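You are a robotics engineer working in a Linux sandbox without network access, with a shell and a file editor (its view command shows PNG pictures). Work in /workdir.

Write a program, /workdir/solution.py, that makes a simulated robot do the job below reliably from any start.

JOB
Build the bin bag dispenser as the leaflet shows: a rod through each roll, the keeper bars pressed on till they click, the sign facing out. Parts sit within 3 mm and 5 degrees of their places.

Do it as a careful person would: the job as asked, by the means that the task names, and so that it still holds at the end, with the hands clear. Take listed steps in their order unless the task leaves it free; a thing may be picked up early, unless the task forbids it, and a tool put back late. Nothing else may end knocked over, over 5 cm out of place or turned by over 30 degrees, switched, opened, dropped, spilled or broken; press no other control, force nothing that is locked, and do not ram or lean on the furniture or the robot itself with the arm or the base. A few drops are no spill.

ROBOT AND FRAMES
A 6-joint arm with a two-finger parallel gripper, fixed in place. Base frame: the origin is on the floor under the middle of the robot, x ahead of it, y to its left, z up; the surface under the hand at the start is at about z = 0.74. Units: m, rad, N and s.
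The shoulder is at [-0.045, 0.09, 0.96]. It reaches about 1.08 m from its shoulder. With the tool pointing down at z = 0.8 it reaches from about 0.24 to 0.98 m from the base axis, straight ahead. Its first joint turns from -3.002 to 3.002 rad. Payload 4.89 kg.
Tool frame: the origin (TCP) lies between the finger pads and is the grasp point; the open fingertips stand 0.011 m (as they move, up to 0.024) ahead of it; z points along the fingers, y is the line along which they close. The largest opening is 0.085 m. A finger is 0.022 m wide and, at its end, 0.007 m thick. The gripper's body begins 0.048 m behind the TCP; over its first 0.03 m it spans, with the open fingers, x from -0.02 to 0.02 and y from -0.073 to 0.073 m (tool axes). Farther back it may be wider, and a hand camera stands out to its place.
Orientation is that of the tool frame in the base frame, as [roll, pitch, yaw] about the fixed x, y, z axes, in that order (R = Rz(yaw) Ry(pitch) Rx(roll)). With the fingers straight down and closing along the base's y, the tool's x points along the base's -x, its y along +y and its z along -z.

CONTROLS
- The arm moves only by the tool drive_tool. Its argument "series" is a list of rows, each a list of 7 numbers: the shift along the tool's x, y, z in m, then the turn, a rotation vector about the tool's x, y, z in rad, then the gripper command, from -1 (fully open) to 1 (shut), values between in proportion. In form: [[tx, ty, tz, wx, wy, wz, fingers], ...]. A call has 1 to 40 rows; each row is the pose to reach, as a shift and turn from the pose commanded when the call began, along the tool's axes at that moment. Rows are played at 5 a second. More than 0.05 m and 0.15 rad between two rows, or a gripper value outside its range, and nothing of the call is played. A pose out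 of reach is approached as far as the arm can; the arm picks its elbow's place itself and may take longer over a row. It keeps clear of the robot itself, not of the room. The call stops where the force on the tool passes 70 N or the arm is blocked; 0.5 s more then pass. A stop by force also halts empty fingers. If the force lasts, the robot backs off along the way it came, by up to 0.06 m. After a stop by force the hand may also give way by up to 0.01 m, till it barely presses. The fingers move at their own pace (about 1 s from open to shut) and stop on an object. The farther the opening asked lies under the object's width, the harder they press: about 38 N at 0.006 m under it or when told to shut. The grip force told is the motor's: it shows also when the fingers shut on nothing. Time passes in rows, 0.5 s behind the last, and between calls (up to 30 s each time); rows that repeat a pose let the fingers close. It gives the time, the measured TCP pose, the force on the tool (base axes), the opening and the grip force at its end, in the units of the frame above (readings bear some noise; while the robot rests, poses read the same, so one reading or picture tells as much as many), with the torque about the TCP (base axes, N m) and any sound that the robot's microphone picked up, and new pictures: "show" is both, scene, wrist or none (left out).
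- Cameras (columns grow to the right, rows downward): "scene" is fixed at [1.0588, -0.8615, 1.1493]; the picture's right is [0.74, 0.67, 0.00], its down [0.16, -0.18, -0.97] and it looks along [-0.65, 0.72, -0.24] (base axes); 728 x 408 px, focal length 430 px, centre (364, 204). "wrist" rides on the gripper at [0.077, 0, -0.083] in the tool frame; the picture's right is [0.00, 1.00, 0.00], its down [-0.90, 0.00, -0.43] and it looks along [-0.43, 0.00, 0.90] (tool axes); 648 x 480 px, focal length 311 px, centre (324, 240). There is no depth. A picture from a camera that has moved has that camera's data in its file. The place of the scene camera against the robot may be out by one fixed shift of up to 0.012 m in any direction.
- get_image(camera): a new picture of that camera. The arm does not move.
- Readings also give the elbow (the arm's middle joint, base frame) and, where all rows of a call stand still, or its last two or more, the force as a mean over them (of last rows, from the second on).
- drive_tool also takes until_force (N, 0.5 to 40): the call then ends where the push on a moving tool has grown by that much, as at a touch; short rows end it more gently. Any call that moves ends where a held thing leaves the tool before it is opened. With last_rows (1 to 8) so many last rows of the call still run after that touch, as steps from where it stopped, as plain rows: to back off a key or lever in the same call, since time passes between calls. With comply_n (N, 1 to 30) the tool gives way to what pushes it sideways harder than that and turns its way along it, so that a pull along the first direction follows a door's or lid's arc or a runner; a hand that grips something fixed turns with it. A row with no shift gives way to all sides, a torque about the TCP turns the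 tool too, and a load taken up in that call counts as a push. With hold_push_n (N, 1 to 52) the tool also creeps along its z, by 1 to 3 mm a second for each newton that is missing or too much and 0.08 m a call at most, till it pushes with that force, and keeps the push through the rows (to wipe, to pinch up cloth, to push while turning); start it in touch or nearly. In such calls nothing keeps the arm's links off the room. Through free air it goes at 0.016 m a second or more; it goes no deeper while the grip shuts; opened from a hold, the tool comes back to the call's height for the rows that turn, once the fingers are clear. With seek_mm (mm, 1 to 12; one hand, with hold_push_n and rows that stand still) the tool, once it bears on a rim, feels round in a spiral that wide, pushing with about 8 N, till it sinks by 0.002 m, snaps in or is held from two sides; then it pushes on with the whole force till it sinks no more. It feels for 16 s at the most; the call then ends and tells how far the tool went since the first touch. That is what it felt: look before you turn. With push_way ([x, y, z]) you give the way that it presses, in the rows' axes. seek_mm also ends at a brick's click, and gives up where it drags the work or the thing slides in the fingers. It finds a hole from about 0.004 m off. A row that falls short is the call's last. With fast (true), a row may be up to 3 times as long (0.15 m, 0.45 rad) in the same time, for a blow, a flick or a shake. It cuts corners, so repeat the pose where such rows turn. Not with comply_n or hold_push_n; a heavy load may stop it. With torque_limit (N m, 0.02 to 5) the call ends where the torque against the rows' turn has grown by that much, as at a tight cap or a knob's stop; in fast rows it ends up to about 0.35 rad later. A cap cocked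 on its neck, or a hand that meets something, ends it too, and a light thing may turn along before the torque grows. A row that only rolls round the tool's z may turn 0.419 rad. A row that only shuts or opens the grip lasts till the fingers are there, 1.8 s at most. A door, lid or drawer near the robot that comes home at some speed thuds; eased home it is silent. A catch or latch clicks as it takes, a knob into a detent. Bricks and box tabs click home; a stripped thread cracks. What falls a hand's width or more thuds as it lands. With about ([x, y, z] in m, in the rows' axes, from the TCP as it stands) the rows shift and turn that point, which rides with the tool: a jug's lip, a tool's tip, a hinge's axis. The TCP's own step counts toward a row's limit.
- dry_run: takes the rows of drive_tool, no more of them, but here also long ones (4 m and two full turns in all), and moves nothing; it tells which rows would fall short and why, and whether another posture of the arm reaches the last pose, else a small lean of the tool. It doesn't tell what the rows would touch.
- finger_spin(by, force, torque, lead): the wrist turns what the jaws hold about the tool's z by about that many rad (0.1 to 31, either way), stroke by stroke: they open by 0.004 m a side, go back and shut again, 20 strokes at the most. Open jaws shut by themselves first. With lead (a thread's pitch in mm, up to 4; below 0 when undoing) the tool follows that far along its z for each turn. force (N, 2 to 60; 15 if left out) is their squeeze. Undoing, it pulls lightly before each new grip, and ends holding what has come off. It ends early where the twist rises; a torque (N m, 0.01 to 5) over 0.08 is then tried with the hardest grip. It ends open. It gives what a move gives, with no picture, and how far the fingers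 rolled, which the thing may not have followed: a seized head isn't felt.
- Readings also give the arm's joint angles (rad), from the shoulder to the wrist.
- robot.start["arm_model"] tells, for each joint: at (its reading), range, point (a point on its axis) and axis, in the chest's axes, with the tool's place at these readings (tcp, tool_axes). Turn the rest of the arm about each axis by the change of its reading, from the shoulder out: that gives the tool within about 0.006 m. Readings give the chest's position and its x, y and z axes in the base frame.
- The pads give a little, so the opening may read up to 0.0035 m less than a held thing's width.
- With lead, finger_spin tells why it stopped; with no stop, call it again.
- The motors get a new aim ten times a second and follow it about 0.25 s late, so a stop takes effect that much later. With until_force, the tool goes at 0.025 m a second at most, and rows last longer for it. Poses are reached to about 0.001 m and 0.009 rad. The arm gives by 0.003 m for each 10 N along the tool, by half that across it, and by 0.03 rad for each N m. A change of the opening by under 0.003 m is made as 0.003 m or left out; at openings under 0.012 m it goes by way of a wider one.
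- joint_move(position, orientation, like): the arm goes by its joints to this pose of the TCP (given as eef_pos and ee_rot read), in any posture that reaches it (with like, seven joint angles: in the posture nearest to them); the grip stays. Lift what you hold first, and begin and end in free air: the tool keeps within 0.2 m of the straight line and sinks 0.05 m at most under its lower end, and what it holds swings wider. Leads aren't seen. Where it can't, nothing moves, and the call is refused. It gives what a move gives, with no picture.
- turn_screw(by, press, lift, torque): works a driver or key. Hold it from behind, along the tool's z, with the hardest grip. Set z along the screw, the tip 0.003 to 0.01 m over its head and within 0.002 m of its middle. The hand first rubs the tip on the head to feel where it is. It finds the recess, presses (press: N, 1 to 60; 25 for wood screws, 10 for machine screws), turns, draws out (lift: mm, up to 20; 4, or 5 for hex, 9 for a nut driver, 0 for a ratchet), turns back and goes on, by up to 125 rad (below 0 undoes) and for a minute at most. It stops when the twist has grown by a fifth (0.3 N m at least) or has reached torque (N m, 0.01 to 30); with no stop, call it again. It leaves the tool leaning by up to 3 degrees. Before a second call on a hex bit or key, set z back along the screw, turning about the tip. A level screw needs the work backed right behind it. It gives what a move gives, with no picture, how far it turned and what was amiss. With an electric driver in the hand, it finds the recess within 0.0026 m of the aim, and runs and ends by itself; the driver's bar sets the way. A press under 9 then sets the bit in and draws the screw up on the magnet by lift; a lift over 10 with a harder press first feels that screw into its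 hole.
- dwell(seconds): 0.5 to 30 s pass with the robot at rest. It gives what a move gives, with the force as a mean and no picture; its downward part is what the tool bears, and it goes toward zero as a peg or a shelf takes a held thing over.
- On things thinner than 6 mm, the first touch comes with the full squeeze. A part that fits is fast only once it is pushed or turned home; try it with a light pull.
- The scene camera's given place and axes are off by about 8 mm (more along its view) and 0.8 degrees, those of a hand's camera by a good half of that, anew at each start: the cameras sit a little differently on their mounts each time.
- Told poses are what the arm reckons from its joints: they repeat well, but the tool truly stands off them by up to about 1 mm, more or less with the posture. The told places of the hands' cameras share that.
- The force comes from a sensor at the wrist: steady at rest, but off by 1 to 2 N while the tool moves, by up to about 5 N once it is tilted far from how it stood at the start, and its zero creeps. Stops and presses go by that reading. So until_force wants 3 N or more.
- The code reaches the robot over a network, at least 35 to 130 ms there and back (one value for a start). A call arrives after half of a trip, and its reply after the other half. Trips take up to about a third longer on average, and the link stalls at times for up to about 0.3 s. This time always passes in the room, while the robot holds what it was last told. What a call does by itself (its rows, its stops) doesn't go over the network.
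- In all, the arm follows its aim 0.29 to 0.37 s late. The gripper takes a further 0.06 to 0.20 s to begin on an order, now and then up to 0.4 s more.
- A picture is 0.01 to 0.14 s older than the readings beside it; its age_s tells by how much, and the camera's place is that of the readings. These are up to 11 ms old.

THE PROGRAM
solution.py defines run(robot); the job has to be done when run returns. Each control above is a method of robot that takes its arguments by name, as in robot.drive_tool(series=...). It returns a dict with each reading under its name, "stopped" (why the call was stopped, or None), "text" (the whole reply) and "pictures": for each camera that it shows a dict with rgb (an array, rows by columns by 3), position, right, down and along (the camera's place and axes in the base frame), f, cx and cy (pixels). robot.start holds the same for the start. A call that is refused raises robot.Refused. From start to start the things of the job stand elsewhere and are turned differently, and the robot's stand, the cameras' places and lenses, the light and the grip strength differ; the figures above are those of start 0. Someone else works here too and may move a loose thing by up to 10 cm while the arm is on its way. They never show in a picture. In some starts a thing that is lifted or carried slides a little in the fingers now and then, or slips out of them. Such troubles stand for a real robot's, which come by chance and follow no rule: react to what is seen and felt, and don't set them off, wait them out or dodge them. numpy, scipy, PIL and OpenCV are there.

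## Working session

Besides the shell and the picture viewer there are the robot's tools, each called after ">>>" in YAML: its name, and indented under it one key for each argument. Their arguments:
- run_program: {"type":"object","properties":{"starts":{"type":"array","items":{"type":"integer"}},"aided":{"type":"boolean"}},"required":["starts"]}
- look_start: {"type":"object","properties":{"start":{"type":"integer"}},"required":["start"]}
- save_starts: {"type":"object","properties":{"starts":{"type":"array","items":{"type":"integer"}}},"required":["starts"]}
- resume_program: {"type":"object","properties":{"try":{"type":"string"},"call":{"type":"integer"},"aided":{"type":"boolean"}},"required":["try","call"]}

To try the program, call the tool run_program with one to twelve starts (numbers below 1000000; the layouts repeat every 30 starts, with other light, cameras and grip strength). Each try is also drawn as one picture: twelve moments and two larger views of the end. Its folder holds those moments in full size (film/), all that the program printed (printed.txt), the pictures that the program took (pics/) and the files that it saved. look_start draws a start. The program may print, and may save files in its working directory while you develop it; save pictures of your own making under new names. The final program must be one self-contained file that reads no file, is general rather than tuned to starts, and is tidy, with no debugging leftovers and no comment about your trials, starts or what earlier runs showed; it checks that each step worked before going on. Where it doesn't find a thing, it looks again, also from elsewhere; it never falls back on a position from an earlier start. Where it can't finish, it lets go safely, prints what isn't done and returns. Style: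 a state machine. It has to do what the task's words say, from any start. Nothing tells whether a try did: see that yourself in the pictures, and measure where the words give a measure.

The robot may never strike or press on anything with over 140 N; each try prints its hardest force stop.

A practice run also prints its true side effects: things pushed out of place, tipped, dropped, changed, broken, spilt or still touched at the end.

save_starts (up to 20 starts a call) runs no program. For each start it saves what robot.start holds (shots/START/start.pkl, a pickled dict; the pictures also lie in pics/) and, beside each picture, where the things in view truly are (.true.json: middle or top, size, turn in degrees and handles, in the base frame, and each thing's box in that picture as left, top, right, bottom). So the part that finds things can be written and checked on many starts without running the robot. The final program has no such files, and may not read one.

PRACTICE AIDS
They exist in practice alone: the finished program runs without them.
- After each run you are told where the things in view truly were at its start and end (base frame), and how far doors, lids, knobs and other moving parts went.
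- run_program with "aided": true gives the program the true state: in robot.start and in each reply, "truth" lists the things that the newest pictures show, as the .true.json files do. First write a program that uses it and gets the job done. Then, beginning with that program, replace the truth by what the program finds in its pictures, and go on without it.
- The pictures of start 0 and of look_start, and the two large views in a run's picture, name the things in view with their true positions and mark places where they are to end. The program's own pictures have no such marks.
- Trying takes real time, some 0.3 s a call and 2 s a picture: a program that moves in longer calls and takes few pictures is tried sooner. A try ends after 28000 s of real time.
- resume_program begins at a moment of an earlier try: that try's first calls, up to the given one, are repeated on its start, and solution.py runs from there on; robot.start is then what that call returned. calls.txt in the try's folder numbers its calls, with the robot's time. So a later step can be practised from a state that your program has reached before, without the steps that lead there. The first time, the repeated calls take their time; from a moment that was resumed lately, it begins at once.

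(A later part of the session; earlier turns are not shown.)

```bash
cd /workdir; cat src/f_pilot.py; grep -n "class HeldRod" -A110 src/c_vision.py
```

```text
# ---------------------------------------------------------------- getting about

def straddle(frame, along, depth, width, way, lean=0.0, tilt=0.0):
    """A tool pose across a long part, the fingertips `depth` past a point of the frame's y axis.

    The hand faces along `way` times that axis, leans along it and tilts about it.
    """
    R = frame.R @ turn((0, tilt, 0)) @ hand_axes(way * math.pi / 2, lean)
    return Pose(frame @ (0, along, 0) + R[:, 2] * (depth - tips_ahead(width)), R)


def raised(pose, height):
    """The pose drawn back upwards, in the plane between the fingers."""
    closing = pose.R[:, 1]
    return pose.moved(height * unit(UP - closing * closing[2]))


def cheapest(options, trouble):
    """Of (cost, choice) pairs, the least sum of cost and trouble, with its choice."""
    best = math.inf, None
    for cost, choice in sorted(options, key=itemgetter(0)):
        if cost >= best[0]:
            break
        best = min(best, (cost + trouble(choice), choice), key=itemgetter(0))
    return best


class Pilot:
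    """Chooses and drives ways for the hand that keep it, and what it holds, clear of the known things."""

    CRUISE = 0.173       # on long ways the empty hand stays this far over the table, above the standing rolls
    CARRY = 0.085        # and a load, which should not have far to fall, this far

    def __init__(self, robot, bench):
        self.arm, self.bench, self.kinematics = Arm(robot), bench, Kinematics(robot.start)
        self.camera = Camera(self.arm.picture(), self.arm.pose)
        self.mishaps = []
        self.track()

    def track(self, pose=None):
        """Puts the model of the hand where the hand is, or at a pose that is being weighed."""
        self.bench.hand.pose = pose or self.arm.pose

    def look(self):
        view = View(self.arm.picture(), self.arm.opening, self.camera)
        self.arm.pose = view.told @ self.camera.mount.inv()
        self.track()
        return view

    def room(self, pose, opening, limit, ignore=(), floor=0.0):
        """The clearance of the arm, the hand and its load at this pose, as far as it is under `limit`."""
        hand, radius = self.bench.hand, self.kinematics.LINK_RADIUS
        hand.shape = hand_shape(round(opening * 1000))
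        self.track(pose)
        scene = [p for p in self.bench.scene if p not in ignore]
        moving, links = [hand] + [p for p in scene if p.goes_with(hand)], self.kinematics.links(pose)
        corners = np.vstack([p.pose @ p.shape.corners for p in moving])
        lowest = min(links[:, 2].min() - radius, corners[:, 2].min())
        farthest = max(self.bench.inwards(links).max() + radius, self.bench.inwards(corners).max())
        room = min(limit, lowest - self.bench.table.pose.p[2] - floor, TABLE_DEPTH - farthest)
        for thing in scene:
            if room > -0.002 and thing not in moving:
                give = ROLL_SAG if thing.round and thing.carrier is self.bench.base else 0.0     # a hung roll swings
                room = min(room, thing.shape.gap(thing.pose.inv() @ links, room + radius) - radius,
                           *(p.gap(thing, room) + give for p in moving))
        self.track()
        return room

    def trouble(self, poses, opening, ignore=()):
        """How awkward these poses are: 0 where they are roomy and easy to reach, infinite where they cannot be."""
        spare = min(self.kinematics.spare(pose) for pose in poses)
        room = 0.008
        for pose in poses:
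            if spare < 0 or (room := self.room(pose, opening, room, ignore)) < -0.001:
                return math.inf
        return 2 * max(0.0, 1 - spare / 0.025) + 5 * (1 - room / 0.008) ** 2 + 4 * self.warnings(poses)

    def warnings(self, poses):
        """How often the hand has met something unforeseen on its way to poses like these."""
        return sum(any(np.less(distances(pose, mishap), (0.04, 0.2)).all() for pose in poses)
                   for mishap in self.mishaps)

    def route(self, goal, opening):
        """Poses along the first clear way to the goal: the direct one if it is near, else up, across and down."""
        here, kin = self.arm.aim, self.kinematics
        spare = min(0.0, kin.spare(here), kin.spare(goal)) - 0.004
        rises = [None] * int(distances(here, goal)[0] < 0.2) + [0.115, 0.14, 0.17] * bool(self.load)
        rises += [0.2, 0.24, 0.27, 0.3, 0.35, 0.42]
        for margin, shortcut, rise in product((0.01, 0.002), (0.0, 0.05, -0.08, -0.16), rises):
            tight = [min(margin, self.room(pose, opening, 0.02) - 0.002) for pose in (here, goal)]
            if rise is None:
                legs = [(kin.sweep(here, goal), min(tight), 0.0)]
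            else:
                tops = [max(p.p[2], TABLE_Z + rise) for p in (here, goal)]
                up, down = ([kin.drawn_in(p.at_height(z)) for z in (min(p.p[2] + 0.05, top), top)]
                            for p, top in zip((here, goal), tops))
                legs = [(straight(here, up[0]), tight[0], 0.0), (straight(*up), tight[0], 0.0),
                        (kin.sweep(up[1], down[1], shortcut), 2 * margin, self.CARRY if self.load else self.CRUISE),
                        (straight(down[1], down[0]), tight[1], 0.0), (straight(down[0], goal), tight[1], 0.0)]
            if all(kin.spare(pose) > spare and self.room(pose, opening, need, floor=floor) >= need - 1e-9
                   for way, need, floor in legs for pose in steps(way, 0.02)):
                return [pose for way, _, _ in legs if sum(distances(way(0), way(1))) > 1e-4 for pose in steps(way)]
        return None

    def travel(self, goal, opening=None):
        """Goes to a pose in free air, changing the opening of an empty hand on the way."""
        if opening is not None:
            self.arm.asked = opening
        route = self.route(goal, max(self.arm.opening, self.arm.asked))
        if route is None:
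            raise Setback("there is no clear way for the hand")
        if not self.arm.follow(route or [goal]):
            self.mishaps.append(goal)
            raise Setback("the arm was held up on its way")
        self.track()

    def aimed_at(self, point, distance, heading, lean, aside=0.0):
        """The tool pose that shows the point in the part of the picture that the fingers leave free."""
        R = hand_axes(heading, lean)
        eye = point - distance * R @ self.camera.mount.R @ unit((aside, -0.3, 1))
        return Pose(eye - R @ self.camera.mount.p, R)

    def ring(self, point, distance, first):
        """Up to four poses that show a point from different sides, all swung round it by `first`."""
        def clear(pose):
            return self.kinematics.spare(pose) > 0.005 and self.room(pose, Arm.FULL_OPENING, 0.03) > 0.025

        poses = []
        for swing in first + vec(-1.5, 0.0, 1.5, math.pi):
            slants = ((heading_of(point) + swing, 0.35), (heading_of(point) + swing + math.pi, -0.65),
                      (heading_of(point) + swing, 0.1), (heading_of(point) + swing + math.pi, -0.4))
            choices = (self.kinematics.drawn_in(self.aimed_at(point, distance, *slant)) for slant in slants)
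            poses.append(next(filter(clear, choices), None))
        return [pose for pose in poses if pose]

    def viewpoints(self, part, distance, heading, side=None):
        """Poses that show the part from different directions, the best first.

        `heading` is the way to face if possible, and `side` a direction from the part in which the eye should be.
        """
        opening = self.arm.opening if self.load else Arm.FULL_OPENING
        clear, ranked = self.camera.beside_hand(opening), []
        points = part.pose @ part.shape.probes[::max(1, len(part.shape.probes) // 60)]
        slants = [(1, lean) for lean in (-0.75, -0.15, 0.05, 0.25, 0.45)]
        if side is not None:
            slants += product((1, 0.75), (-1.0, -0.55, 0.7))
        asides = (0, 0.65, -0.65) if self.load in self.bench.rolls else (0,)        # a held roll hides the middle
        for swing, (share, lean), aside in product(np.radians(np.arange(-180, 180, 30)), slants, asides):
            pose = self.aimed_at(part.centre, share * distance, heading + swing, lean, aside)
            eye = pose @ self.camera.mount @ self.camera.error
            if self.kinematics.spare(pose) < 0.01 or self.room(pose, opening, 0.03) < 0.025:
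                continue
            lengths = np.linalg.norm(points - eye.p, axis=1)
            self.track(pose)
            hidden = cast([p for p in self.bench.scene if not p.goes_with(part)], eye.p,
                          (points - eye.p) / lengths[:, None])[0] < lengths - 0.02
            self.track()
            seen = View.sample(clear, self.camera.project(eye.inv() @ points)[0][None])[0] * ~hidden
            merit = 4 * seen.mean() - 0.4 * abs(swing) - abs(lean + 0.1) - abs(aside) + share
            merit -= 4 * self.warnings([pose])
            if self.load:
                merit -= 3 * self.bench.over_edge(pose @ self.load.local @ self.load.shape.middle)
            if side is not None:
                merit += 10 * min(0.5, unit(eye.p - part.centre) @ side)
            ranked.append((merit, unit(eye.p - part.centre), pose))
        chosen = []
        for _, sight, pose in sorted(ranked, key=itemgetter(0), reverse=True):
            if all(sight @ other < math.cos(0.38) for other, _ in chosen):
                chosen.append((sight, pose))
        return [pose for _, pose in chosen]

    def tour(self, poses):
        """Goes to each of the poses to which there is a way, an empty hand wide open, and yields there."""
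        for pose in poses:
            if self.route(pose, self.arm.opening if self.load else Arm.FULL_OPENING) is not None:
                self.travel(pose, None if self.load else Arm.FULL_OPENING)
                yield pose

    @property
    def load(self):
        return next((part for part in self.bench.parts if part.carrier is self.bench.hand), None)

    @property
    def heading(self):
        return heading_of(-self.arm.pose.R[:, 0])
366:class HeldRod:
367-    """Finds how a rod sits in the fingers, however far it has swung, by how well its outline lies on edges.
368-
369-    A guess is the middle of the end next to the camera and a point of the axis between the pads, in the tool frame.
370-    """
371-
372-    def __init__(self, view, rod):
373-        self.view, self.eye = view, rod.carrier.pose.inv() @ view.pose
374-        self.slopes = np.dstack([*np.gradient(np.log(view.shades[0] + 0.05))[::-1], view.clear]).astype(np.float32)
375-        way = -rod.local.R[:, 1] * np.sign(rod.local.R[0, 1])
376-        behind = (rod.local.p - 0.012 * UP) @ way
377-        self.grip, self.stub = (rod.local.p - behind * way) * (1, 0, 1), ROD_HALF - behind
378-        self.across = np.cross(EYE[1], way)
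379-
380-    def on_edges(self, points, tangents):
381-        """For each row of points, how clearly edges run through them along the tangents."""
382-        pixels, ahead = (self.view.camera.project(self.eye.inv() @ p)[0] for p in (points, points + 1e-3 * tangents))
383-        u, v = unit(ahead - pixels + 1e-9).transpose(2, 0, 1)
384-        du, dv, shown = View.sample(self.slopes, pixels).transpose(2, 0, 1)
385-        clearness = (np.abs(du * v - dv * u) - np.abs(du * u + dv * v)) / (np.hypot(du, dv) + 0.02)
386-        return (shown * clearness + 0.25 * (1 - shown)).mean(1)
387-
388-    def merit(self, ends, grips, detail=2):
389-        def arc(along, radius, angles):
390-            rim = np.cos(angles)[:, None] * side + np.sin(angles)[:, None] * up
391-            return self.on_edges(ends + along * way + radius * rim, np.cross(way, rim))
392-
393-        def sides(first, last, count):
394-            axis = ends + np.geomspace(first, last, count)[:, None] * way + ROD_R * sine * up
395-            return sum(self.on_edges(axis + s * ROD_R * np.sqrt(1 - sine ** 2) * side, way) for s in BOTH_WAYS) / 2
396-
397-        merit = -0.02 * (((grips - self.grip) / (0.005, 0.0007, 0.005)) ** 2).sum(-1)
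398-        merit -= 0.02 * ((np.linalg.norm(grips - ends, axis=1) - self.stub) / 0.004) ** 2
399-        ends, way = ends[:, None], unit(grips - ends)[:, None]
400-        sight = np.cross(way, np.cross(self.eye.p - ends, way))
401-        up, side = unit(sight), np.cross(way, unit(sight))
402-        sine = np.minimum(ROD_R / np.linalg.norm(sight, axis=2, keepdims=True), 0.9)
403-        merit += arc(0, ROD_END_R, np.linspace(0, 2 * math.pi, 16 * detail, endpoint=False))
404-        merit += sides(0.005, 0.065, 10 * detail)
405-        if detail > 1:
406-            merit += 0.5 * sides(0.11, 0.23, 12)
407-            merit += 0.4 * arc(2 * ROD_HALF - 0.003, ROD_R, np.linspace(0.5, math.pi - 0.5, 7))
408-        return np.where((way[:, 0, 2] > 0.34) & (way[:, 0, 2] < 0.85), merit, -1)
409-
410-    def seeds(self):
411-        pixels = np.mgrid[-100:101:2.0, -160:280:2.0].reshape(2, -1).T + (self.view.camera.centre[0], 0)
412-        rays = self.view.rays(pixels) @ self.view.pose.R @ self.eye.R.T
413-        ends = (self.eye.p + rays[:, None] * np.geomspace(0.035, 0.11, 26)[:, None]).reshape(-1, 3)
414-        stubs = np.linalg.norm(ends - self.grip, axis=1)
415-        ends = ends[(np.abs(stubs - self.stub) < 0.016) & (np.abs(ends[:, 1]) < 0.004)]
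416-        merit = np.concatenate([self.merit(some, self.grip + 0 * some, 1) for some in np.array_split(ends, 8)])
417-        guesses = product(ends[np.argsort(-merit)[:40]], self.grip + np.outer(np.arange(-5, 6) * 0.002, self.across))
418-        return np.array(list(guesses)).transpose(1, 0, 2)
419-
420-    def best(self):
421-        """The merit and the pose in the hand of the best guess that a random climb from the seeds ends in."""
422-        chance, (ends, grips) = np.random.default_rng(0), self.seeds()
423-        merit = self.merit(ends, grips)
424-        for stride in 0.001 * 0.975 ** np.arange(60):
425-            a, b, c, d, e = chance.normal(size=(5, len(ends), 1)) * (chance.random((5, len(ends), 1)) < 0.4) * stride
426-            sight = unit(ends - self.eye.p)
427-            new_ends = ends + 1.5 * a * sight + 0.3 * b * EYE[1] + 0.4 * c * np.cross(sight, EYE[1])
428-            new_grips = grips + d * self.across + 0.3 * e * EYE[1]
429-            better = (new := self.merit(new_ends, new_grips)) > merit
430-            ends[better], grips[better], merit[better] = new_ends[better], new_grips[better], new[better]
431-        k = merit.argmax()
432-        way = unit(grips[k] - ends[k])
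433-        return merit[k], upright(Pose(ends[k] + ROD_HALF * way, np.outer(way, EYE[1])), -UP)
434-
435-
436-Evidence = namedtuple("Evidence", "sides ends colour")
437-
438-
439-def evidence(views, scene, *parts, slack=1.3):
440-    """The shares of the parts' side edges, end edges and surface that the views bear out."""
441-    hits, endwise, colours = [], [], []
442-    for view, part in product(views, parts):
443-        edges = Edges(view, part, scene, slack + 1.7)
444-        shift, trust = edges.strongest()
445-        hits.append((trust > 0.2) & (np.abs(shift) < slack))
446-        endwise.append(edges.endwise)
447-        colours += view.colours(part, scene)
448-    hits, endwise = np.concatenate(hits), np.concatenate(endwise)
449-    sides = hits[~endwise] if (~endwise).sum() >= 8 else hits
450-    return Evidence(sides.sum() / max(len(sides), 8), hits[endwise].sum() / max(endwise.sum(), 3),
451-                    sum(colours) / max(len(colours), 10))
452-
453-
454-def search(views, parts, centre, reach, yaws, count):
455-    """Where on the table the parts, moved as one, match the pictures' colours best.
456-
457-    Returns motions that map present poses to found ones, the best first.
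458-    """
459-    cell = 0.004
460-    frame = flat(*parts[0].centre[:2], 0, parts[0].pose.yaw)
461-    corners = frame.inv() @ np.vstack([p.pose @ p.shape.corners for p in parts])
462-    size = int(np.linalg.norm(corners[:, :2], axis=1).max() / cell) + 4
463-    line = np.arange(-size, size + 0.1, 0.5) * cell
464-    spots = np.stack(np.meshgrid(line, line, [2.0]), -1).reshape(-1, 3)
465-    depth, paint, _ = cast(parts, frame @ spots, np.tile(-UP, (len(spots), 1)))
466-    paint[paint == PRINT] = NOTHING
467-    ends = spots[paint != NOTHING, 1]
468-    away, nearest = distance_transform_edt((paint == NOTHING).reshape(len(line), -1), return_indices=True)
469-    spots[:, 2] = 2.0 - depth.reshape(away.shape)[tuple(nearest)].ravel()
470-    rim = ((away > 2) & (away < 7)).ravel()
471-    use = ((paint != NOTHING) | rim) & (paint != STEEL)
472-    spots, paint = spots[use], paint[use]
473-    zone = (spots[:, 1] > ends.max() - 0.014) * 1 - (spots[:, 1] < ends.min() + 0.014)
474-    telling = set(paint) - {NOTHING, PALE, WHITE, BORE}
475-    unlike = {view: 1 - np.max([view.likeness(k) for k in telling], axis=0) for view in views}
476-
```

```bash
cd /workdir; grep -nE "^\s*[a-z_.]+, [a-z_.]+, [a-z_.]+, [a-z_.]+, [a-z_.]+ = " src/*.py; grep -n "zip(\*" src/*.py; cat src/e_bench.py
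```

```text
src/c_vision.py:339:        rates, strongest, trust, shifts, merits = (np.concatenate(b) for b in zip(*blocks))
src/c_vision.py:425:            a, b, c, d, e = chance.normal(size=(5, len(ends), 1)) * (chance.random((5, len(ends), 1)) < 0.4) * stride
src/h_job.py:414:            holder, slots, floor, top, onward = bench.rack, (-RACK_PITCH, 0), RACK_FLOOR, RIB_TOP, self.shelves()
src/h_job.py:416:            holder, slots, floor, top, onward = bench.base, self.free_channels(), FLOOR, CHANNEL_TOP, self.places(part)
src/c_vision.py:225:        return [self.likeness(k)[int(v), int(u)] for (u, v), k in zip(*self.surface(part, scene))
src/c_vision.py:339:        rates, strongest, trust, shifts, merits = (np.concatenate(b) for b in zip(*blocks))


# ---------------------------------------------------------------- the things on the table

ON_TABLE = (0.01, 0.01, 0, 0, 0, 0.1)
IN_SLOT = (0.0003, 0.006, 0, 0, 0.03, 0.003)
SUNK = (0, 0.002, 0.004, 0.04, 0.02, 0)
IN_CRADLE = (0.001, 0.008, 0, 0, 0, 0.01)
IN_REST = (0, 0.008, 0, 0, 0, 0)
CROSSWISE = (0.002, 0, 0.002, 0.02, 0, 0.02)
ASTRAY = (0.004, 0.004, 0.004, 0.05, 0.05, 0.05)
IN_HAND = (0.004, 0.0004, 0.004, 0.004, 0.04, 0.004)
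ON_END = (0.002, 0.001, 0.004, 0.05, 0.03, 0.1)
EDGE_ON = (0.0004, 0, 0, 0, 0, 0.004)

STANDING = Pose((0, 0, ROLL_HALF), turn((-math.pi / 2, 0, 0)))


class Bench:
    """What is known of the things on the table."""

    def __init__(self):
        self.table = Part("table", None, local=flat(0, 0, TABLE_Z))
        self.front = None                                   # a pose on the table's front edge, x pointing inwards
        self.astray = Part("heap", None, self.table)       # carries the parts that lie or lean anyhow
        self.hand = Part("hand", None)
        self.base = Part("base", base_shape(), self.table)
        self.rack = Part("plate rack", rack_shape(), self.table)
        self.rest = Part("rod rest", rest_shape(), self.table)
        self.leaflet = Part("leaflet", leaflet_shape(), self.table)
        self.plates = [Part("side plate", plate_shape(), self.rack, flat(x, 0, RACK_FLOOR), 0.006)
                       for x in (-RACK_PITCH, 0)]
        self.sign = Part("sign", sign_shape(), self.rack, flat(RACK_PITCH, 0, RACK_FLOOR), 0.004)
        self.rods = [Part("rod", rod_shape(), self.rest, flat(x, 0, REST_ROD_Z), 2 * ROD_R)
                     for x in (-REST_PITCH, 0, REST_PITCH)]
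        self.rolls = [Part(f"{name} roll", roll_shape(paint), self.table, STANDING, 2 * ROLL_R)
                      for name, paint in (("blue", BLUE), ("green", GREEN), ("black", BLACK))]
        self.keepers = [Part("keeper bar", keeper_shape(), self.table, width=0.016) for _ in range(2)]
        self.parts = [self.base, self.rack, self.rest, self.leaflet, *self.rolls, *self.keepers,
                      *self.plates, self.sign, *self.rods]
        self.flats = [*self.plates, self.sign]
        self.done = set()                                   # the parts that are in their places
        for part in self.parts:
            part.lost = part.carrier is self.table

    @property
    def scene(self):
        return [part for part in self.parts if part.known]

    def inwards(self, points):
        """How far the points are behind the table's front edge; till that is found, in the table's middle."""
        return (self.front.inv() @ points)[..., 0] if self.front else np.full(np.shape(points)[:-1], TABLE_DEPTH / 2)

    def over_edge(self, point):
        """How likely, from 0 to 1, a thing that falls from this point is to end on the floor."""
        return float(np.clip(1 - self.inwards(point) / 0.1, 0, 1))

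    def group(self, part):
        """The part and all that it carries."""
        return [part] + [p for p in self.parts if p is not part and p.goes_with(part) and not p.lost]

    def root(self, part):
        """The thing on the table, or in the hand, that carries the part."""
        return part if part.carrier in (self.table, self.astray, self.hand) else self.root(part.carrier)

    def freedom(self, part):
        if part.carrier is self.hand:
            return Freedom(part, EDGE_ON) if part is self.sign else Freedom(part, IN_HAND, self.hand.pose)
        if part.upended:
            return Freedom(part, ON_END, part.foot)
        if part.carrier in (self.table, self.astray):
            return Freedom(part, ON_TABLE if part.carrier is self.table else ASTRAY, Pose(part.centre))
        if part.round:
            return Freedom(part, IN_REST if part in self.rods else IN_CRADLE, upright(part.pose))
        return Freedom(part, np.maximum(IN_SLOT, SUNK) if part.tumbled else IN_SLOT, Pose(part.centre, part.pose.R))

    def refine(self, views, part, reaches=NARROW):
        """Fits the part together with what carries it and the loose parts on that."""
        loose = [p for p in self.group(self.root(part)) if not p.threaded and p not in self.done]
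        fit(views, self.scene, [self.freedom(p) for p in loose], reaches)

    def find_lean(self, views, part):
        """Fits a flat part that stands on its end in a slot, in which it may lean to either side."""
        scene, plumb, tries = self.scene + [part] * part.lost, part.plumb, []
        shifts = np.outer(np.arange(-30, 31) * 0.001, EYE[2])
        turns = np.array(list(product(np.arange(-6, 7) * 0.035, [0], np.arange(-5, 6) * 0.02)))
        for lean in (0, 0.16, -0.16):
            part.pose = plumb
            part.pose = part.foot @ flat(0, 0, 0, lean) @ part.foot.inv() @ plumb
            align(views, scene, part, part.foot, shifts, turns, 0.2)
            fit(views, scene, [self.freedom(part)], WIDE)
            tries.append((self.merit(views, scene, [part]), part.local))
        part.local = max(tries, key=itemgetter(0))[1]

    def confirm(self, views, part):
        """Tells whether the views show the part about where it is thought to be; if so, takes its place from them."""
        if part in self.rods:
            fit(views, self.scene, [Freedom(part, CROSSWISE)])
            glint = Hunt(views, self.scene, part).merit_of([part.pose])[0]
            return max(evidence(views, self.scene, part).sides, glint) > 0.35
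        group = self.group(self.root(part))
        before = [p.local for p in group]
        if part.upended:
            self.find_lean(views, part)
        for reaches in (NARROW, WIDE):
            self.refine(views, part, reaches)
            if self.borne_out(views, part):
                if part.carrier is self.astray and not part.round:
                    self.settle(part)
                return True
            for p, local in zip(group, before):
                p.local = local
        return False

    def settle(self, part):
        """Takes a part to lie flat on the table or the base if it nearly does, and nothing is there to prop it up."""
        found, corners = part.pose, part.shape.corners
        for height in (0, FLOOR):
            part.pose = part.lying(self.table.pose.p[2] + height)
            borne = not height or np.abs(self.base.pose.inv() @ part.centre).max() < CHANNEL_X
            free = all(part.gap(other, 0.0) > -0.0015 for other in self.scene if other is not part)
            if borne and free and np.abs(found @ corners - part.pose @ corners).max() < 0.004:
                return
            part.pose = found

    def confirm_held(self, view, part):
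        """The same for the held part, which may have slid and swung between the pads.

        The sign is seen edge on, and so only how it lies between them. Little may show of a part that has tumbled.
        """
        def refined():
            self.refine([view], part, FINE)
            seen = evidence([view], self.scene, part)
            telling = seen.sides if part is self.sign and not part.tumbled else seen.ends
            sound = seen.colour > 0.5 and telling > 0.3
            sound = sound or part.tumbled and seen.colour > 0.3 and max(seen.sides, seen.ends) > 0.4
            return sound * (seen.sides + telling), part.local

        before = part.local
        if part in self.rods:
            merit, local = HeldRod(view, part).best()
            if merit > 0.75:
                part.local = local
                self.refine([view], part, FINE)
            return merit > 0.75
        merit, local = refined()
        shifts = np.array(list(product(np.arange(-12, 12.1, 0.5), (-0.4, 0, 0.4), np.arange(-6, 12.1)))) / 1000
        turns, swings = np.outer(np.arange(-12, 13) * 0.015, EYE[1]), (0, 0.25, -0.25)
        if part is self.sign:
            shifts, turns, swings = np.outer(np.arange(-8, 9) * 0.0002, EYE[1]), np.zeros((1, 3)), (0,)
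        for swing in swings:
            if merit < (1.4 if swing else 1.7):
                part.local = Pose(0.015 * UP, turn((0, swing, 0))) @ before.moved(-0.015 * UP)
                for scale in (1, 0.25):
                    align([view], self.scene, part, self.hand.pose, shifts * scale, turns * scale)
                if (other := refined())[0] > 1.1 * merit:
                    merit, local = other
        part.local = local if merit else before
        return merit > 0

    def confirm_as_one(self, view, thing):
        """The same for a thing on the table and all on it, taken as one piece."""
        before = thing.local
        for reaches in (NARROW, WIDE):
            fit([view], self.scene, [Freedom(thing, ON_TABLE, Pose(thing.centre))], reaches)
            seen = evidence([view], self.scene, *self.group(thing), slack=2.0)
            if seen.sides > 0.5 and seen.ends > 0.3:
                return True
            thing.local = before
        return False

    def borne_out(self, views, part):
        """Tells whether the views bear out the part, by itself or, as they may hide it, with the things on it.

        The outline of a part that has tumbled may be faint against what is behind it.
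        """
        def sound(*parts):
            seen = evidence(views, self.scene, *parts)
            faint = part.tumbled and seen.colour > 0.85 and min(seen.sides, seen.ends) > 0.22
            return faint or seen.sides > 0.45 and seen.ends > 0.3 and seen.colour > 0.5

        return sound(part) or sound(*(p for p in self.group(part) if not p.threaded))

    def gone(self, view):
        """The things on the table that the view shows not to be where they were."""
        def missing(part):
            colours = view.colours(part, scene)
            unlike = len(colours) > 60 and np.mean(colours) < 0.2
            return unlike and evidence([view], scene, part, slack=2.0).sides < 0.35

        scene = self.scene
        return [p for p in scene if p.carrier in (self.table, self.astray) and p is not self.leaflet and missing(p)]

    def lose(self, part):
        """Notes that a part has to be looked for."""
        if part.carrier is self.hand:
            part.put_on(self.astray, part.pose.moved(UP * (TABLE_Z + 0.03 - part.centre[2])))
            part.tumbled = True
        else:
            part.berths = [(part.carrier, part.local)]
        for rod in self.rods:
            rod.tumbled |= rod.carrier is part
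        part.lost = True

    def calibrate(self, views, reaches, fingers=None):
        freedoms = [self.freedom(part) for part in self.scene]
        fit(views, self.scene, [Freedom(self.table, (0, 0, 0.0005, 0, 0, 0))] + freedoms, reaches, True, fingers)

    def merit(self, views, scene, parts, slack=1.3):
        rough = *self.rods, self.leaflet
        return np.mean([np.prod(evidence(views, scene, p, slack=3.0 if p in rough else slack)) ** (1 / 3)
                        for p in parts])

    def find(self, views, part, centre, reach, slack=1.3):
        """Searches the views for a thing on the table; tells whether they show it."""
        def has_room():
            return all(part.gap(other, 0.0) >= -0.006 for other in others)

        group, start = self.group(part), part.pose
        others = [p for p in self.scene if p not in group]
        round_about = abs(start.R[2, 1]) > 0.9
        yaws = [0.0] if round_about else np.radians(np.arange(0, 360, 4))
        best = None, 0.0
        for rank, motion in enumerate(search(views, group, centre, reach, yaws, 16)):
            if rank >= 2 and best[1] > 0.72:
                break
            for way in BOTH_WAYS[:1 + (part is self.base)]:       # the base looks much the same from both ends
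                part.pose = turned_round(motion @ start, way)
                if has_room():
                    fit(views, others + group, [self.freedom(part)], WIDE)
                    if has_room() and (merit := self.merit(views, others + group, group, slack)) > best[1]:
                        best = part.pose, merit
        for view in views:
            view.maps.clear()
        part.lost = best[1] < 0.55
        part.pose = start if part.lost else best[0]
        return not part.lost

    def find_again(self, views, part, centre, reach):
        """The same for a lost part, which may be back in a berth or lie anyhow."""
        scene = self.scene
        hunt, best = Hunt(views, scene, part), (0.5, None, part.carrier, part.local)
        for in_berth in self.guesses(hunt, centre, reach):
            merit = hunt.merit_of([part.pose], 0.3 if part.threaded else 0.7)[0]
            if part not in self.rods:
                merit = 0.75 * self.merit(views, scene + [part], [part]) + 0.25 * merit
            merit += 0.06 if in_berth else -self.clash(part, scene)
            best = max(best, (merit, in_berth, part.carrier, part.local), key=itemgetter(0))
            part.lost = True
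        _, in_berth, part.carrier, part.local = best
        part.lost, part.tumbled = in_berth is None, part.tumbled or not in_berth
        for thing in dict.fromkeys(self.root(p) for p in scene if in_berth is False and part.gap(p, 0.02) < 0.02):
            self.confirm(views, thing)      # the part may have pushed it
        for rod in self.group(part)[1:] if part in self.rolls and in_berth is False else ():
            self.lose(rod)
            self.find_again(views, rod, centre, reach)
            rod.lost = False        # a rod that shows nowhere else is still in its roll
        return not part.lost

    @staticmethod
    def clash(part, scene):
        """How much it speaks against a pose that it lies in other things; a thing of the same paint rules it out."""
        return max((20 if part.shape.paints[0] not in other.shape.paints else 9999) * (-0.003 - part.gap(other, -0.003))
                   for other in scene if other is not part.carrier)

    def guesses(self, hunt, centre, reach):
        """Puts the hunted part in each of its likely places in turn, and yields whether that is a berth."""
        part, views, scene = hunt.part, hunt.views, self.scene + [hunt.part]
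        for carrier, local in [berth for berth in part.berths if berth[0] is not self.table] + [part.home]:
            part.carrier, part.local = carrier, local
            if not carrier.known or carrier is self.table and not self.find(views, part, centre, reach):
                continue
            if part.upended:
                self.find_lean(views, part)
            elif carrier.shape:
                poses = [part.pose @ Pose((0, shift, 0)) for shift in np.arange(-0.12, 0.12, 0.002)]
                part.pose = poses[hunt.merit_of(poses, 0.3).argmax()]
            if part not in self.rods:
                fit(views, scene, [self.freedom(part)], WIDE)
            yield True
        half_turns, tilts = (0, math.pi)[:1 + (part in self.flats)], (0, 0.7, -0.7)[:1 + 2 * (part is self.sign)]
        for pose, half_turn, tilt in product(hunt.poses(centre, reach, 5), half_turns, tilts):
            part.put_on(self.astray, upright(pose) if part.round else pose)
            ridge = Pose(max(part.pose @ part.shape.corners, key=itemgetter(2)), part.pose.R)
            part.pose = tilted(ridge, tilt) @ ridge.inv() @ part.flipped(0, half_turn, 0)
            if part not in self.rods:
                fit(views, scene, [Freedom(part, np.multiply(ASTRAY, 3), Pose(part.centre))], WIDE)
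            for roll in self.rolls if part in self.rods else ():
                if roll.known and part.gap(roll, 0.0) < -0.005 and abs(part.pose.R[:, 1] @ roll.pose.R[:, 1]) > 0.93:
                    part.put_on(roll)
            yield False
```

```bash
cd /workdir; cat dev/rp.py; cat dev/lg; cat dev/build.sh; cat dev/ed.py; ls runs | tail -20
```

```text
"""offline: restore a Job at a snapshot of a run"""
import glob
exec(open('dev/lib.py').read())
_s=open('dev/spy.py').read(); exec(_s[:_s.index('RESUME=None')])
def rundir(r):
    a=str(r).split('_'); return glob.glob(f'runs/{int(a[0]):03d}_start'+(a[1] if len(a)>1 else '*'))[0]
def dec(l):
    l=dict(l)
    if l.get('pictures'): l['pictures']={c:dict(p,rgb=cv2.imdecode(p['rgb'],1)) if np.ndim(p['rgb'])<3 else p for c,p in l['pictures'].items()}
    return l
class Stop(Exception): pass
class Fake:
    class Refused(Exception): pass
    def __init__(s,rec,n=0): s.rec=rec; s.start=dec(rec[0][2]); s.n=n; s.live=False
    def __getattr__(s,name):
        def call(**kw):
            if not s.live or s.n+1>=len(s.rec) or s.rec[s.n+1][0]!=name: raise Stop((s.n,name))
            s.n+=1; return dec(s.rec[s.n][2])
        return call
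class Run:
    def __init__(s,r): s.dir=rundir(r); s.rec,s.models=pickle.load(open(s.dir+'/rec.pkl','rb'))
    def snap(s,n,tag=''):
        c=[m for m in s.models if m[0]<=n and tag in m[1]]
        return c[-1]
    def job(s,n,tag=''):
        m=s.snap(n,tag); f=Fake(s.rec,n); j=Job(f); load_state(j,m[2])
        k=n
        while 'eef_pos' not in s.rec[k][2]: k-=1
        j.arm.read(dec(s.rec[k][2]))
        if s.rec[n][2].get('pictures'): j.arm.pose=told_pose(s.rec[n][2]['pictures']['wrist'])@j.pilot.camera.mount.inv()
        j.arm.aim=j.arm.pose; j.pilot.track(); return j
    def view(s,n,j):
        k=n
        while 'opening' not in s.rec[k][2]: k-=1
        return View(dec(s.rec[n][2])['pictures']['wrist'],s.rec[k][2]['opening'],j.pilot.camera)
    def show(s,ns,scale=1,tag='',crop=None):
        ims=[]
        for n in ns:
            j=s.job(n,tag); im=draw(s.view(n,j),j.bench.scene,scale=scale)
            if crop: im=im[crop[1]*scale:crop[3]*scale,crop[0]*scale:crop[2]*scale].copy()
            cv2.putText(im,str(n),(5,18),0,0.6,(0,255,255),2); ims.append(im)
        return ims
def save(ims,cols=2,path='v/a.png'):
    while len(ims)%cols and len(ims)>cols: ims=ims+[ims[0]*0]
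    cv2.imwrite(path,np.vstack([np.hstack(ims[i:i+cols]) for i in range(0,len(ims),cols)]))
if __name__=='__main__' and len(sys.argv)>2 and sys.argv[0].endswith('rp.py'):
    save(Run(sys.argv[1]).show([int(a) for a in sys.argv[2:]],scale=2 if len(sys.argv)==3 else 1))
#!/bin/bash
# dev/lg RUN_START [from-call] [to-call] : short log
r=${1%_*}; s=${1#*_}; [ "$r" = "$1" ] && s='*'
d=$(ls -d /workdir/runs/$(printf %03d $r)_start$s); awk -v n=${2:-0} -v m=${3:-99999} '{ if (match($0,/^    \.[0-9]+/)) c=substr($0,6,RLENGTH-5)+0; if (c>=n && c<=m) print }' $d/log.txt | ( [ -n "$ALL" ] && cat || grep -vP '^    \.[0-9]* t=[0-9.]* [0-9]*r  .*o=[0-9.]*$' ) | sed 's/STOP stopped in row \([0-9]*\): the force on the tool changed.*/TOUCH \1/' | cut -c1-170
#!/bin/bash
cd /workdir; cat src/*.py > solution.py; [ "$1" = clean ] || { cat dev/spy.py >> solution.py; echo "$1" >> solution.py; }; python -m py_compile solution.py && python -m pyflakes solution.py 2>/dev/null; wc -l solution.py
def sub(f,a,b,c=1):
    f={'a':'src/a_geom.py','b':'src/b_shapes.py','c':'src/c_vision.py','d':'src/d_arm.py','e':'src/e_bench.py','f':'src/f_pilot.py','g':'src/g_worker.py','h':'src/h_job.py'}.get(f,f)
    s=open(f).read(); assert s.count(a)>=1,(f,a); open(f,'w').write(s.replace(a,b) if c==0 else s.replace(a,b,c))
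def cut(f,a,b,new):
    f={'a':'src/a_geom.py','b':'src/b_shapes.py','c':'src/c_vision.py','d':'src/d_arm.py','e':'src/e_bench.py','f':'src/f_pilot.py','g':'src/g_worker.py','h':'src/h_job.py'}.get(f,f)
    s=open(f).read(); i=s.index(a); k=s.index(b,i+1) if b else len(s); open(f,'w').write(s[:i]+new+s[k:])
050_start302
050_start303
050_start304
050_start305
050_start306
050_start307
051_start308
051_start309
051_start310
051_start311
051_start312
051_start313
051_start314
051_start315
052_start256
052_start257
052_start258
052_start259
052_start260
052_start261
```

```bash
cd /workdir; sed -n 225,366p src/c_vision.py; cat dev/spy.py
```

```text
        return [self.likeness(k)[int(v), int(u)] for (u, v), k in zip(*self.surface(part, scene))
                if k not in (PALE, PRINT)]

    def favour(self, part, scene, rival):
        """Of the pixels that clearly tell the part's pose from a rival one, the share that speaks for the rival."""
        twin, paint = Part(part.name, part.shape, local=rival), part.shape.paints[0]
        others = [p for p in scene if p is not part]
        pixels = np.vstack([self.surface(p, others)[0] for p in (part, twin)])
        first, second = (np.mean([cast(others + [p], self.pose.p, self.rays(pixels + (0, blur)))[1] == paint
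                                  for blur in (-1.5, 1.5)], axis=0) for p in (part, twin))
        alike, telling = self.sample(self.likeness(paint), pixels[None])[0], np.abs(first - second) == 1
        return np.where(second, alike, 1 - alike)[telling].sum() / max(telling.sum(), 12)

    def hidden(self, points, scene):
        """Which of the points are out of the picture or behind something."""
        sight = points - self.pose.p
        lengths = np.linalg.norm(sight, axis=1)
        behind = cast(scene, self.pose.p, sight / lengths[:, None])[0] < lengths - 0.004
        return behind | ~self.shows(self.project(points)[0])

    def face_colours(self, part, scene, x, y, z):
        """The colours at those points of a grid in the part's frame that this view shows."""
        points = part.pose @ np.stack(np.meshgrid(x, y, z), -1).reshape(-1, 3)
        return self.sample(self.rgb, self.project(points[~self.hidden(points, scene)])[0][None])[0] + 0.03

    def blue_field(self, sign, scene):
        """How much bluer the sign is where its blue field should be than at the black one; 0 if no print shows."""
        fields = [np.log(self.face_colours(sign, scene, -0.002, np.linspace(*span(0.018, y), 12),
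                                           np.linspace(0.006, 0.03, 9))) for y in (-0.05, 0, 0.05)]
        if min(map(len, fields)) < 10 or np.percentile(fields[1] @ (-0.5, 1, -0.5), 70) < 0.08:
            return 0.0
        return np.percentile(fields[0] @ (-1, 0, 1), 70) - np.percentile(fields[2] @ (-1, 0, 1), 70)

    def groove(self, keeper, scene):
        """How much darker than its rims a line along the keeper bar's underside is; None if that does not show."""
        strips = [self.face_colours(keeper, scene, x, np.linspace(-0.09, 0.09, 40), 0)[:, 0]
                  for x in np.linspace(-0.0075, 0.0075, 21)]
        if unit(keeper.centre - self.pose.p) @ keeper.pose.R[:, 2] < 0.3 or min(map(len, strips)) < 8:
            return None
        profile = np.array([np.median(strip) for strip in strips])
        rims = np.minimum(np.maximum.accumulate(profile), np.maximum.accumulate(profile[::-1])[::-1])
        return (1 - profile / rims)[4:-4].max()


class Freedom:
    """The motions open to a part, and how far each is expected to go.

    `spread` has six entries: shifts along, then turns about, the axes of `frame`.
    """

    def __init__(self, part, spread, frame=None):
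        self.part, self.spread = part, np.array(spread, float)
        self.offset = part.pose.inv() @ (frame or part.pose)
        self.free = np.flatnonzero(self.spread)
        self.moved = np.zeros(6)

    def rates(self, points, pull):
        frame = self.part.pose @ self.offset
        return np.hstack([pull @ frame.R, np.cross(points - frame.p, pull) @ frame.R])[:, self.free]

    def step(self, values):
        change = np.zeros(6)
        change[self.free] = values
        self.moved += change
        self.part.local = self.part.local @ self.offset @ Pose(change[:3], turn(change[3:])) @ self.offset.inv()


WIDE, NARROW, FINE = (9, 7, 5, 4, 3, 2.5), (5, 4, 3, 2.5), (2, 2)


def settle(rates, shifts, merits, spread, gone, change, scales):
    """Robust least squares in which each point follows the one of its edges that suits it best.

    Returns how well the points then lie on edges, and the change of the unknowns.
    """
    rows = np.arange(len(rates))
    for scale in scales:
        weights = merits / (1 + ((shifts - (rates @ change)[:, None]) / scale) ** 2)
        pick = rows, weights.argmax(1)
        normal = (rates.T * weights[pick]) @ rates + np.diag(spread ** -2)
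        change = np.linalg.solve(normal, rates.T @ (weights[pick] * shifts[pick]) - gone / spread ** 2)
    return weights[pick].sum() - 0.5 * (((gone + change) / spread) ** 2).sum(), change


def fit(views, scene, freedoms, reaches=NARROW, calibrate=False, fingers=None):
    """Moves parts (and, to calibrate, the camera on its mount) till their outlines lie on seen edges.

    `fingers` is a view in the tool frame whose finger pads then tie the camera to the hand.
    """
    camera = views[0].camera
    ends = np.cumsum([0] + [len(f.free) for f in freedoms])
    swell, mount = [0.3], [0.005, 0.005, 0.008, 0.008, 0.008, 0.008]
    spread = np.concatenate([f.spread[f.free] for f in freedoms] + [swell] + [mount] * calibrate)
    sights = [(view, part, scene, 1) for view, part in product(views, scene)
              if not part.threaded and any(part.goes_with(freedom.part) for freedom in freedoms)]
    if fingers:
        pads = Part("pads", pads_shape(fingers.opening))
        sights.append((fingers, pads, [pads], 20))
    for reach in reaches:
        blocks = []
        for view, part, around, weight in sights:
            edges = Edges(view, part, around, reach)
            local = view.pose.inv() @ edges.points
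            slant = -(edges.across * local[:, :2]).sum(1) / local[:, 2]
            pull = np.column_stack([edges.across, slant]) * camera.f / local[:, 2:]
            rates = np.zeros((len(local), len(spread)))
            for k, freedom in enumerate(freedoms):
                if part.goes_with(freedom.part):
                    rates[:, ends[k]:ends[k + 1]] = freedom.rates(edges.points, pull @ view.pose.R.T)
                    rates[:, ends[-1]] = ~edges.crease
            if calibrate:
                rates[:, -6:] = np.column_stack([-pull, -np.cross(local, pull)])
            shift, trust = edges.strongest()
            blocks.append((rates, shift[:, None], weight * trust[:, None], edges.shifts, weight * edges.merits()))
        rates, strongest, trust, shifts, merits = (np.concatenate(b) for b in zip(*blocks))
        spread[ends[-1]] = min(0.3, (0.5 * trust.sum() + 1e-9) ** -0.5)
        gone, still = np.zeros(len(spread)), np.zeros(len(spread))
        gone[:ends[-1]] = np.concatenate([f.moved[f.free] for f in freedoms])
        _, change = settle(rates, strongest, trust, spread, gone, still, reach / np.array([1, 2, 4, 6, 6]))
        if reach <= NARROW[0]:
            tries = [settle(rates, shifts, merits, spread, gone, start, (1.2, 0.8, 0.6, 0.6))
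                     for start in (still, change)]
            _, change = max(tries, key=itemgetter(0))
        for k, freedom in enumerate(freedoms):
            freedom.step(change[ends[k]:ends[k + 1]])
        if calibrate:
            camera.error = camera.error @ Pose(change[-6:-3], turn(change[-3:]))


def align(views, scene, part, frame, shifts, turns, caution=1.0):
    """Tries every pair of a shift and a turn (in the axes of `frame`) on a part, and makes the likeliest one."""
    outlines, best = [Edges(view, part, scene, 45) for view in views], (-math.inf, Pose())
    for rotvec in turns:
        merit = np.mean([edges.support(frame @ ((frame.inv() @ edges.points) @ turn(rotvec).T + shifts[:, None]))
                         for edges in outlines], axis=0)
        merit -= caution * (20 * np.linalg.norm(shifts, axis=1) + np.linalg.norm(rotvec))
        if merit.max() > best[0]:
            best = merit.max(), Pose(shifts[merit.argmax()], turn(rotvec))
    part.pose = frame @ best[1] @ frame.inv() @ part.pose


class HeldRod:


# ================================================================ development spy (not part of the program)
import pickle, sys, time, traceback
_NAMES={'base':'dispenser base','leaflet':'dispenser leaflet','sign':'colour sign','blue roll':'blue bag roll','green roll':'green bag roll','black roll':'black bag roll'}
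class Spy:
    def __init__(s,robot):
        s.r=robot; s.start=robot.start; s.Refused=robot.Refused; s.n=0; s.rec=[]; s.out=open('log.txt','w'); s.truth=robot.start.get('truth') or []; s.t=0; s.pics=0; s.models=[]; s.job=[]; s.plan=None; s.left=None
        s.keep('start',{},robot.start)
    def keep(s,name,kw,l):
        m={k:v for k,v in l.items() if k not in('pictures','text')}
        if l.get('pictures'):
            m['pictures']={c:dict(p,rgb=cv2.imencode('.png',np.asarray(p['rgb']))[1]) for c,p in l['pictures'].items() if c=='wrist'}; s.truth=l.get('truth') or []; s.pics+=1
        s.rec.append((name,kw,m))
    def drop(s,kw):
        j=s.job[0] if s.job else None; p=j and j.pilot.load; rows=kw['series']
        if not p: s.left=None
        if not p or not DROPS or 'until_force' in kw or j.arm.asked: return False
        key=p.name.split()[-1]+('+rod' if len(j.bench.group(p))>1 else '')
        if s.plan is None:
            s.rng=np.random.default_rng(int(abs(s.start['eef_pos'][0])*1e4)+DROPS[0]); s.plan=list(DROPS[1])
        if key not in s.plan: return False
        if s.left is None: s.left=int(s.rng.integers(*(DROPS[2] if len(DROPS)>2 else (8,24))))
        if s.left>=len(rows): s.left-=len(rows); return False
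        s.plan.remove(key); k=max(s.left,1); s.left=None
        l=s.r.drive_tool(series=rows[:k]); s.n+=1; s.keep('drive_tool',dict(series=rows[:k]),l)
        for g in (1-2*(l['opening']+0.012)/0.085,1):
            kw2=dict(series=[[0,0,0,0,0,0,float(max(g,-1))]]); l=s.r.drive_tool(**kw2); s.n+=1; s.keep('drive_tool',kw2,l)
        s.say(f"    .{s.n} DROP {key} row {k}/{len(rows)} {l['eef_pos']} o={l['opening']}"); s.dropped=dict(l,stopped='dropped'); return True
    def say(s,*a): print(*a,file=s.out); s.out.flush()
    def __getattr__(s,name):
        def call(**kw):
            if name=='drive_tool' and s.drop(kw): return s.dropped
            l=getattr(s.r,name)(**kw); s.n+=1; s.keep(name,kw,l); s.t=l.get('t',s.t)
            if name=='drive_tool':
                odd=[k[:12]+':'+str(v)[:70] for k,v in l.items() if k.startswith(('out of','heard'))]+(['STOP '+l['stopped'][:60]] if l['stopped'] else [])
                s.say(f"    .{s.n} t={l['t']} {len(kw['series'])}r {kw.get('until_force','')} {l['eef_pos']} F{l['ft_force']} o={l['opening']}",*odd)
            return l
        return call
    def error(s,part):
        ts=[t for t in s.truth if t['name']==_NAMES.get(part.name,part.name)]
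        if not ts: return ''
        c=part.pose@(0,0.0965,0.1325) if part.name=='leaflet' else part.centre
        t=min(ts,key=lambda t:np.linalg.norm(c-t['centre']))
        return 'err %s tilt %s'%((part.pose.R.T@(c-t['centre'])*1000).round(1).tolist(),t['tilt'])
def dump_state(j):
    b=j.bench; cam=j.pilot.camera; al=[b.table,b.hand]+b.parts+[b.astray]
    return dict(parts=[(p.local.p.tolist(),p.local.R.tolist(),al.index(p.carrier) if p.carrier else None,p.lost) for p in al],tumbled=[p.tumbled for p in al],
        cam=(cam.error.p.tolist(),cam.error.R.tolist(),None if cam.grey is None else cam.grey.tolist(),cam.mask_margin),done=[al.index(p) for p in j.done],surveyed=j.surveyed,berths=[[(al.index(c),q.p.tolist(),q.R.tolist()) for c,q in p.berths] for p in al],asked=j.arm.asked,front=b.front and (b.front.p.tolist(),b.front.R.tolist()))
def load_state(j,s):
    b=j.bench; cam=j.pilot.camera; al=[b.table,b.hand]+b.parts+[b.astray]
    for p,(q,R,c,lost) in zip(al,s['parts']): p.local=Pose(q,R); p.carrier=None if c is None else al[c]; p.lost=lost
    for p,bs in zip(al,s.get('berths',[])): p.berths=[(al[c],Pose(q,R)) for c,q,R in bs]
    for p,t in zip(al,s.get('tumbled',[])): p.tumbled=t
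    cam.error=Pose(*s['cam'][:2]); cam.grey=np.float32(s['cam'][2]); cam.mask_margin=s['cam'][3]; j.done.clear(); j.done.update(al[i] for i in s['done']); j.surveyed=s['surveyed']; j.arm.asked=s['asked']; b.front=s.get('front') and Pose(*s['front'])
def verdict(spy):
    try:
        ts=spy.r.get_image(camera='scene')['truth']; b=next(t for t in ts if t['name']=='dispenser base'); F=flat(*b['centre'][:2],0,math.radians(b['yaw']))@Pose((0,0.01,0)); out=[]
        want={'side plate':[(x,0,.781) for x in(-.095,.095)],'keeper bar':[(x,0,.815) for x in(-.095,.095)],'rod':[(0,y,.796) for y in(-.072,0,.072)],'colour sign':[(0,-.124,.766)],'blue bag roll':[(0,.072,.792)],'green bag roll':[(0,0,.792)],'black bag roll':[(0,-.072,.792)]}
        for t in ts:
            if t['name'] in want: e=min((F.inv()@np.array(t['centre'])-w for w in want[t['name']]),key=np.linalg.norm)*1000; out.append('%s %.1f'%(t['name'].split()[0],np.linalg.norm(e))+('(%.1f)'%e[0] if t['name'][-3:] in('rod','oll') else ''))
        spy.say('VERDICT',len(out),', '.join(out))
    except Exception as e: spy.say('VERDICT ?',e)
RESUME=None
_run=run
def run(robot):
    spy=Spy(robot); job=spy.job
    def snap(tag):
        b=job[0].bench; cam=job[0].pilot.camera
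        spy.models.append((spy.n,tag,dump_state(job[0])))
    def wrap_(cls,name,show):
        f=getattr(cls,name)
        def g(self,*a,**k):
            r=f(self,*a,**k); show(self,r,*a,**k); return r
        setattr(cls,name,g)
    def ev(b,views,p): return '%d/%d/%d'%tuple(100*np.array(evidence(views,b.scene,p))[:3])
    def on_borne(b,r,views,p,*a): spy.say(f'  seen#{spy.n}',p.name,bool(r),ev(b,views,p),spy.error(p)); snap('seen '+p.name)
    def on_one(b,r,v,p): spy.say(f'  one#{spy.n}',p.name,bool(r),np.round(evidence([v],b.scene,*b.group(p)),2).tolist(),spy.error(p)); snap('one '+p.name)
    def on_find(b,r,views,p,*a,**k): spy.say(f'  find#{spy.n}',p.name,r,ev(b,views,p) if r else '',p.centre.round(3)); snap('find '+p.name)
    def on_cal(b,r,views,*a,**k): c=views[0].camera.error; spy.say('  cal',(c.p*1000).round(1),(rotvec_of(c.R)*1000).round(1),b.table.pose.p[2].round(4)); snap('cal')
    wrap_(Bench,'borne_out',on_borne); wrap_(Bench,'confirm_as_one',on_one); wrap_(Bench,'find',on_find); wrap_(Bench,'calibrate',on_cal)
    wrap_(Bench,'find_again',lambda b,r,v,p,*a: (spy.say(f'  fallen#{spy.n}',p.name,r,p.carrier.name,p.centre.round(3),p.pose.R[2].round(2),spy.error(p)),snap('fallen')))
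    wrap_(View,'blue_field',lambda v,r,*a: spy.say('  blue %.2f'%r)); wrap_(View,'groove',lambda v,r,*a: r is not None and spy.say('  groove %.2f'%r))
    wrap_(Job,'push_rod',lambda j,r,rod,c: (spy.say(f'  pushrod#{spy.n}',r,'at %.1f'%(rod.local.p[1]*1000)),snap('rod')))
    wrap_(Job,'choose_grip',lambda j,r,p,*a: spy.say('  grip',p.name,(p.pose.inv()@r.pose).p.round(3),r.pose.R[:,2].round(2),'cpu %.0f'%time.process_time()))
    wrap_(Job,'hook_in',lambda j,r,*a: spy.say('  hook',r,(j.bench.sign.local@j.bench.sign.shape.middle*1000).round(1)))
    wrap_(Job,'pushed_along',lambda j,r,*a: spy.say('  pushed',r))
    wrap_(Bench,'gone',lambda b,r,v: r and spy.say('  gone',[p.name for p in r]))
    wrap_(Job,'next_state',lambda j,r: (spy.say('==',r.name,spy.n,'t',spy.t,'cpu %.0f'%time.process_time()),snap('== '+r.name)))
    wrap_(Job,'seated',lambda j,r,p: (spy.say('  seated',r,(p.local.p*1000).round(1),spy.error(p)),snap('seated')))
    def on_load(j,r,v):
        p=j.pilot.load; spy.say(f'  load#{spy.n}',p.name,ev(j.bench,[v],p),(p.local@p.shape.middle*1000).round(1).tolist(),'pitch %.1f'%math.degrees(math.asin(p.local.R[2,1])),'slope %.1f'%math.degrees(math.asin(p.pose.R[2,1])),spy.error(p)); snap('load')
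    wrap_(Job,'measure_load',on_load)
    if MOVES:
        rng=np.random.default_rng(int(abs(robot.start['eef_pos'][0])*1e4)+MOVES[0]); left=[MOVES[1]]; moved=[]
        def shove(j,p,why,chance):
            b=j.bench
            if any(f.name in('seated','read_sign','inspect','read_keeper') for f in traceback.extract_stack()): return
            if not left[0] or p.carrier is not b.table or p.lost or rng.random()>chance*(0.35 if p in moved else 1): return
            start=p.pose; c=p.centre*(1,1,0); group=b.group(p)
            for _ in range(300):
                d=rng.uniform(0.02,0.1) if _>150 else rng.uniform(0.05,0.1); a=rng.uniform(-.3,.3)
                p.pose=flat(*(c+d*level(rng.uniform(0,6.3)))[:2],0,a)@Pose(-c)@start
                inw=b.inwards(p.pose@p.shape.corners)
                if inw.min()>0.01 and inw.max()<0.58 and all(q.gap(o,0.01)>0.004 for q in group for o in b.scene if o not in group and not o.goes_with(b.hand)):
                    left[0]-=1; moved.append(p); spy.say(f'!! MOVED#{spy.n}',p.name,why,round(d,3),round(math.degrees(a))); snap('moved'); return
            p.pose=start
        wrap_(Job,'survey',lambda j,r: shove(j,rng.choice(j.bench.parts[:3]+j.bench.rolls+j.bench.keepers),'after survey',0.7))
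        wrap_(Job,'locate',lambda j,r,p,*a,**k: shove(j,j.bench.root(p),'after locate'+('+load' if j.pilot.load else ''),0.3 if p in j.bench.rolls+j.bench.keepers and p.carrier is j.bench.table else 0.12))
        wrap_(Job,'take',lambda j,r,p,*a: shove(j,j.bench.rack if p.round and len(j.bench.group(p))==1 else j.bench.base,'after take '+p.name,0.12))
    init=Job.__init__
    def init2(self,r):
        job.append(self); init(self,r)
        if ONLY and not ONLY(self,self.bench.sign): self.done.add(self.bench.sign)
        if RESUME: load_state(self,RESUME[min(RESUME,key=lambda q:math.dist(q,self.arm.pose.p))]); self.pilot.track()
    Job.__init__=init2
    si=Setback.__init__
    def si2(self,*a): spy.say('!!',*a); snap('setback'); si(self,*a)
    Setback.__init__=si2
    if ONLY:
        fo=Job.first_open
        Job.first_open=lambda j,parts: fo(j,[p for p in parts if ONLY(j,p)])
    try: _run(spy)
    except BaseException:
        spy.say(traceback.format_exc()); print(traceback.format_exc()[-600:])
    finally:
        verdict(spy)
        pickle.dump((spy.rec,spy.models),open('rec.pkl','wb'))
DROPS=None; ONLY=None; MOVES=None
```

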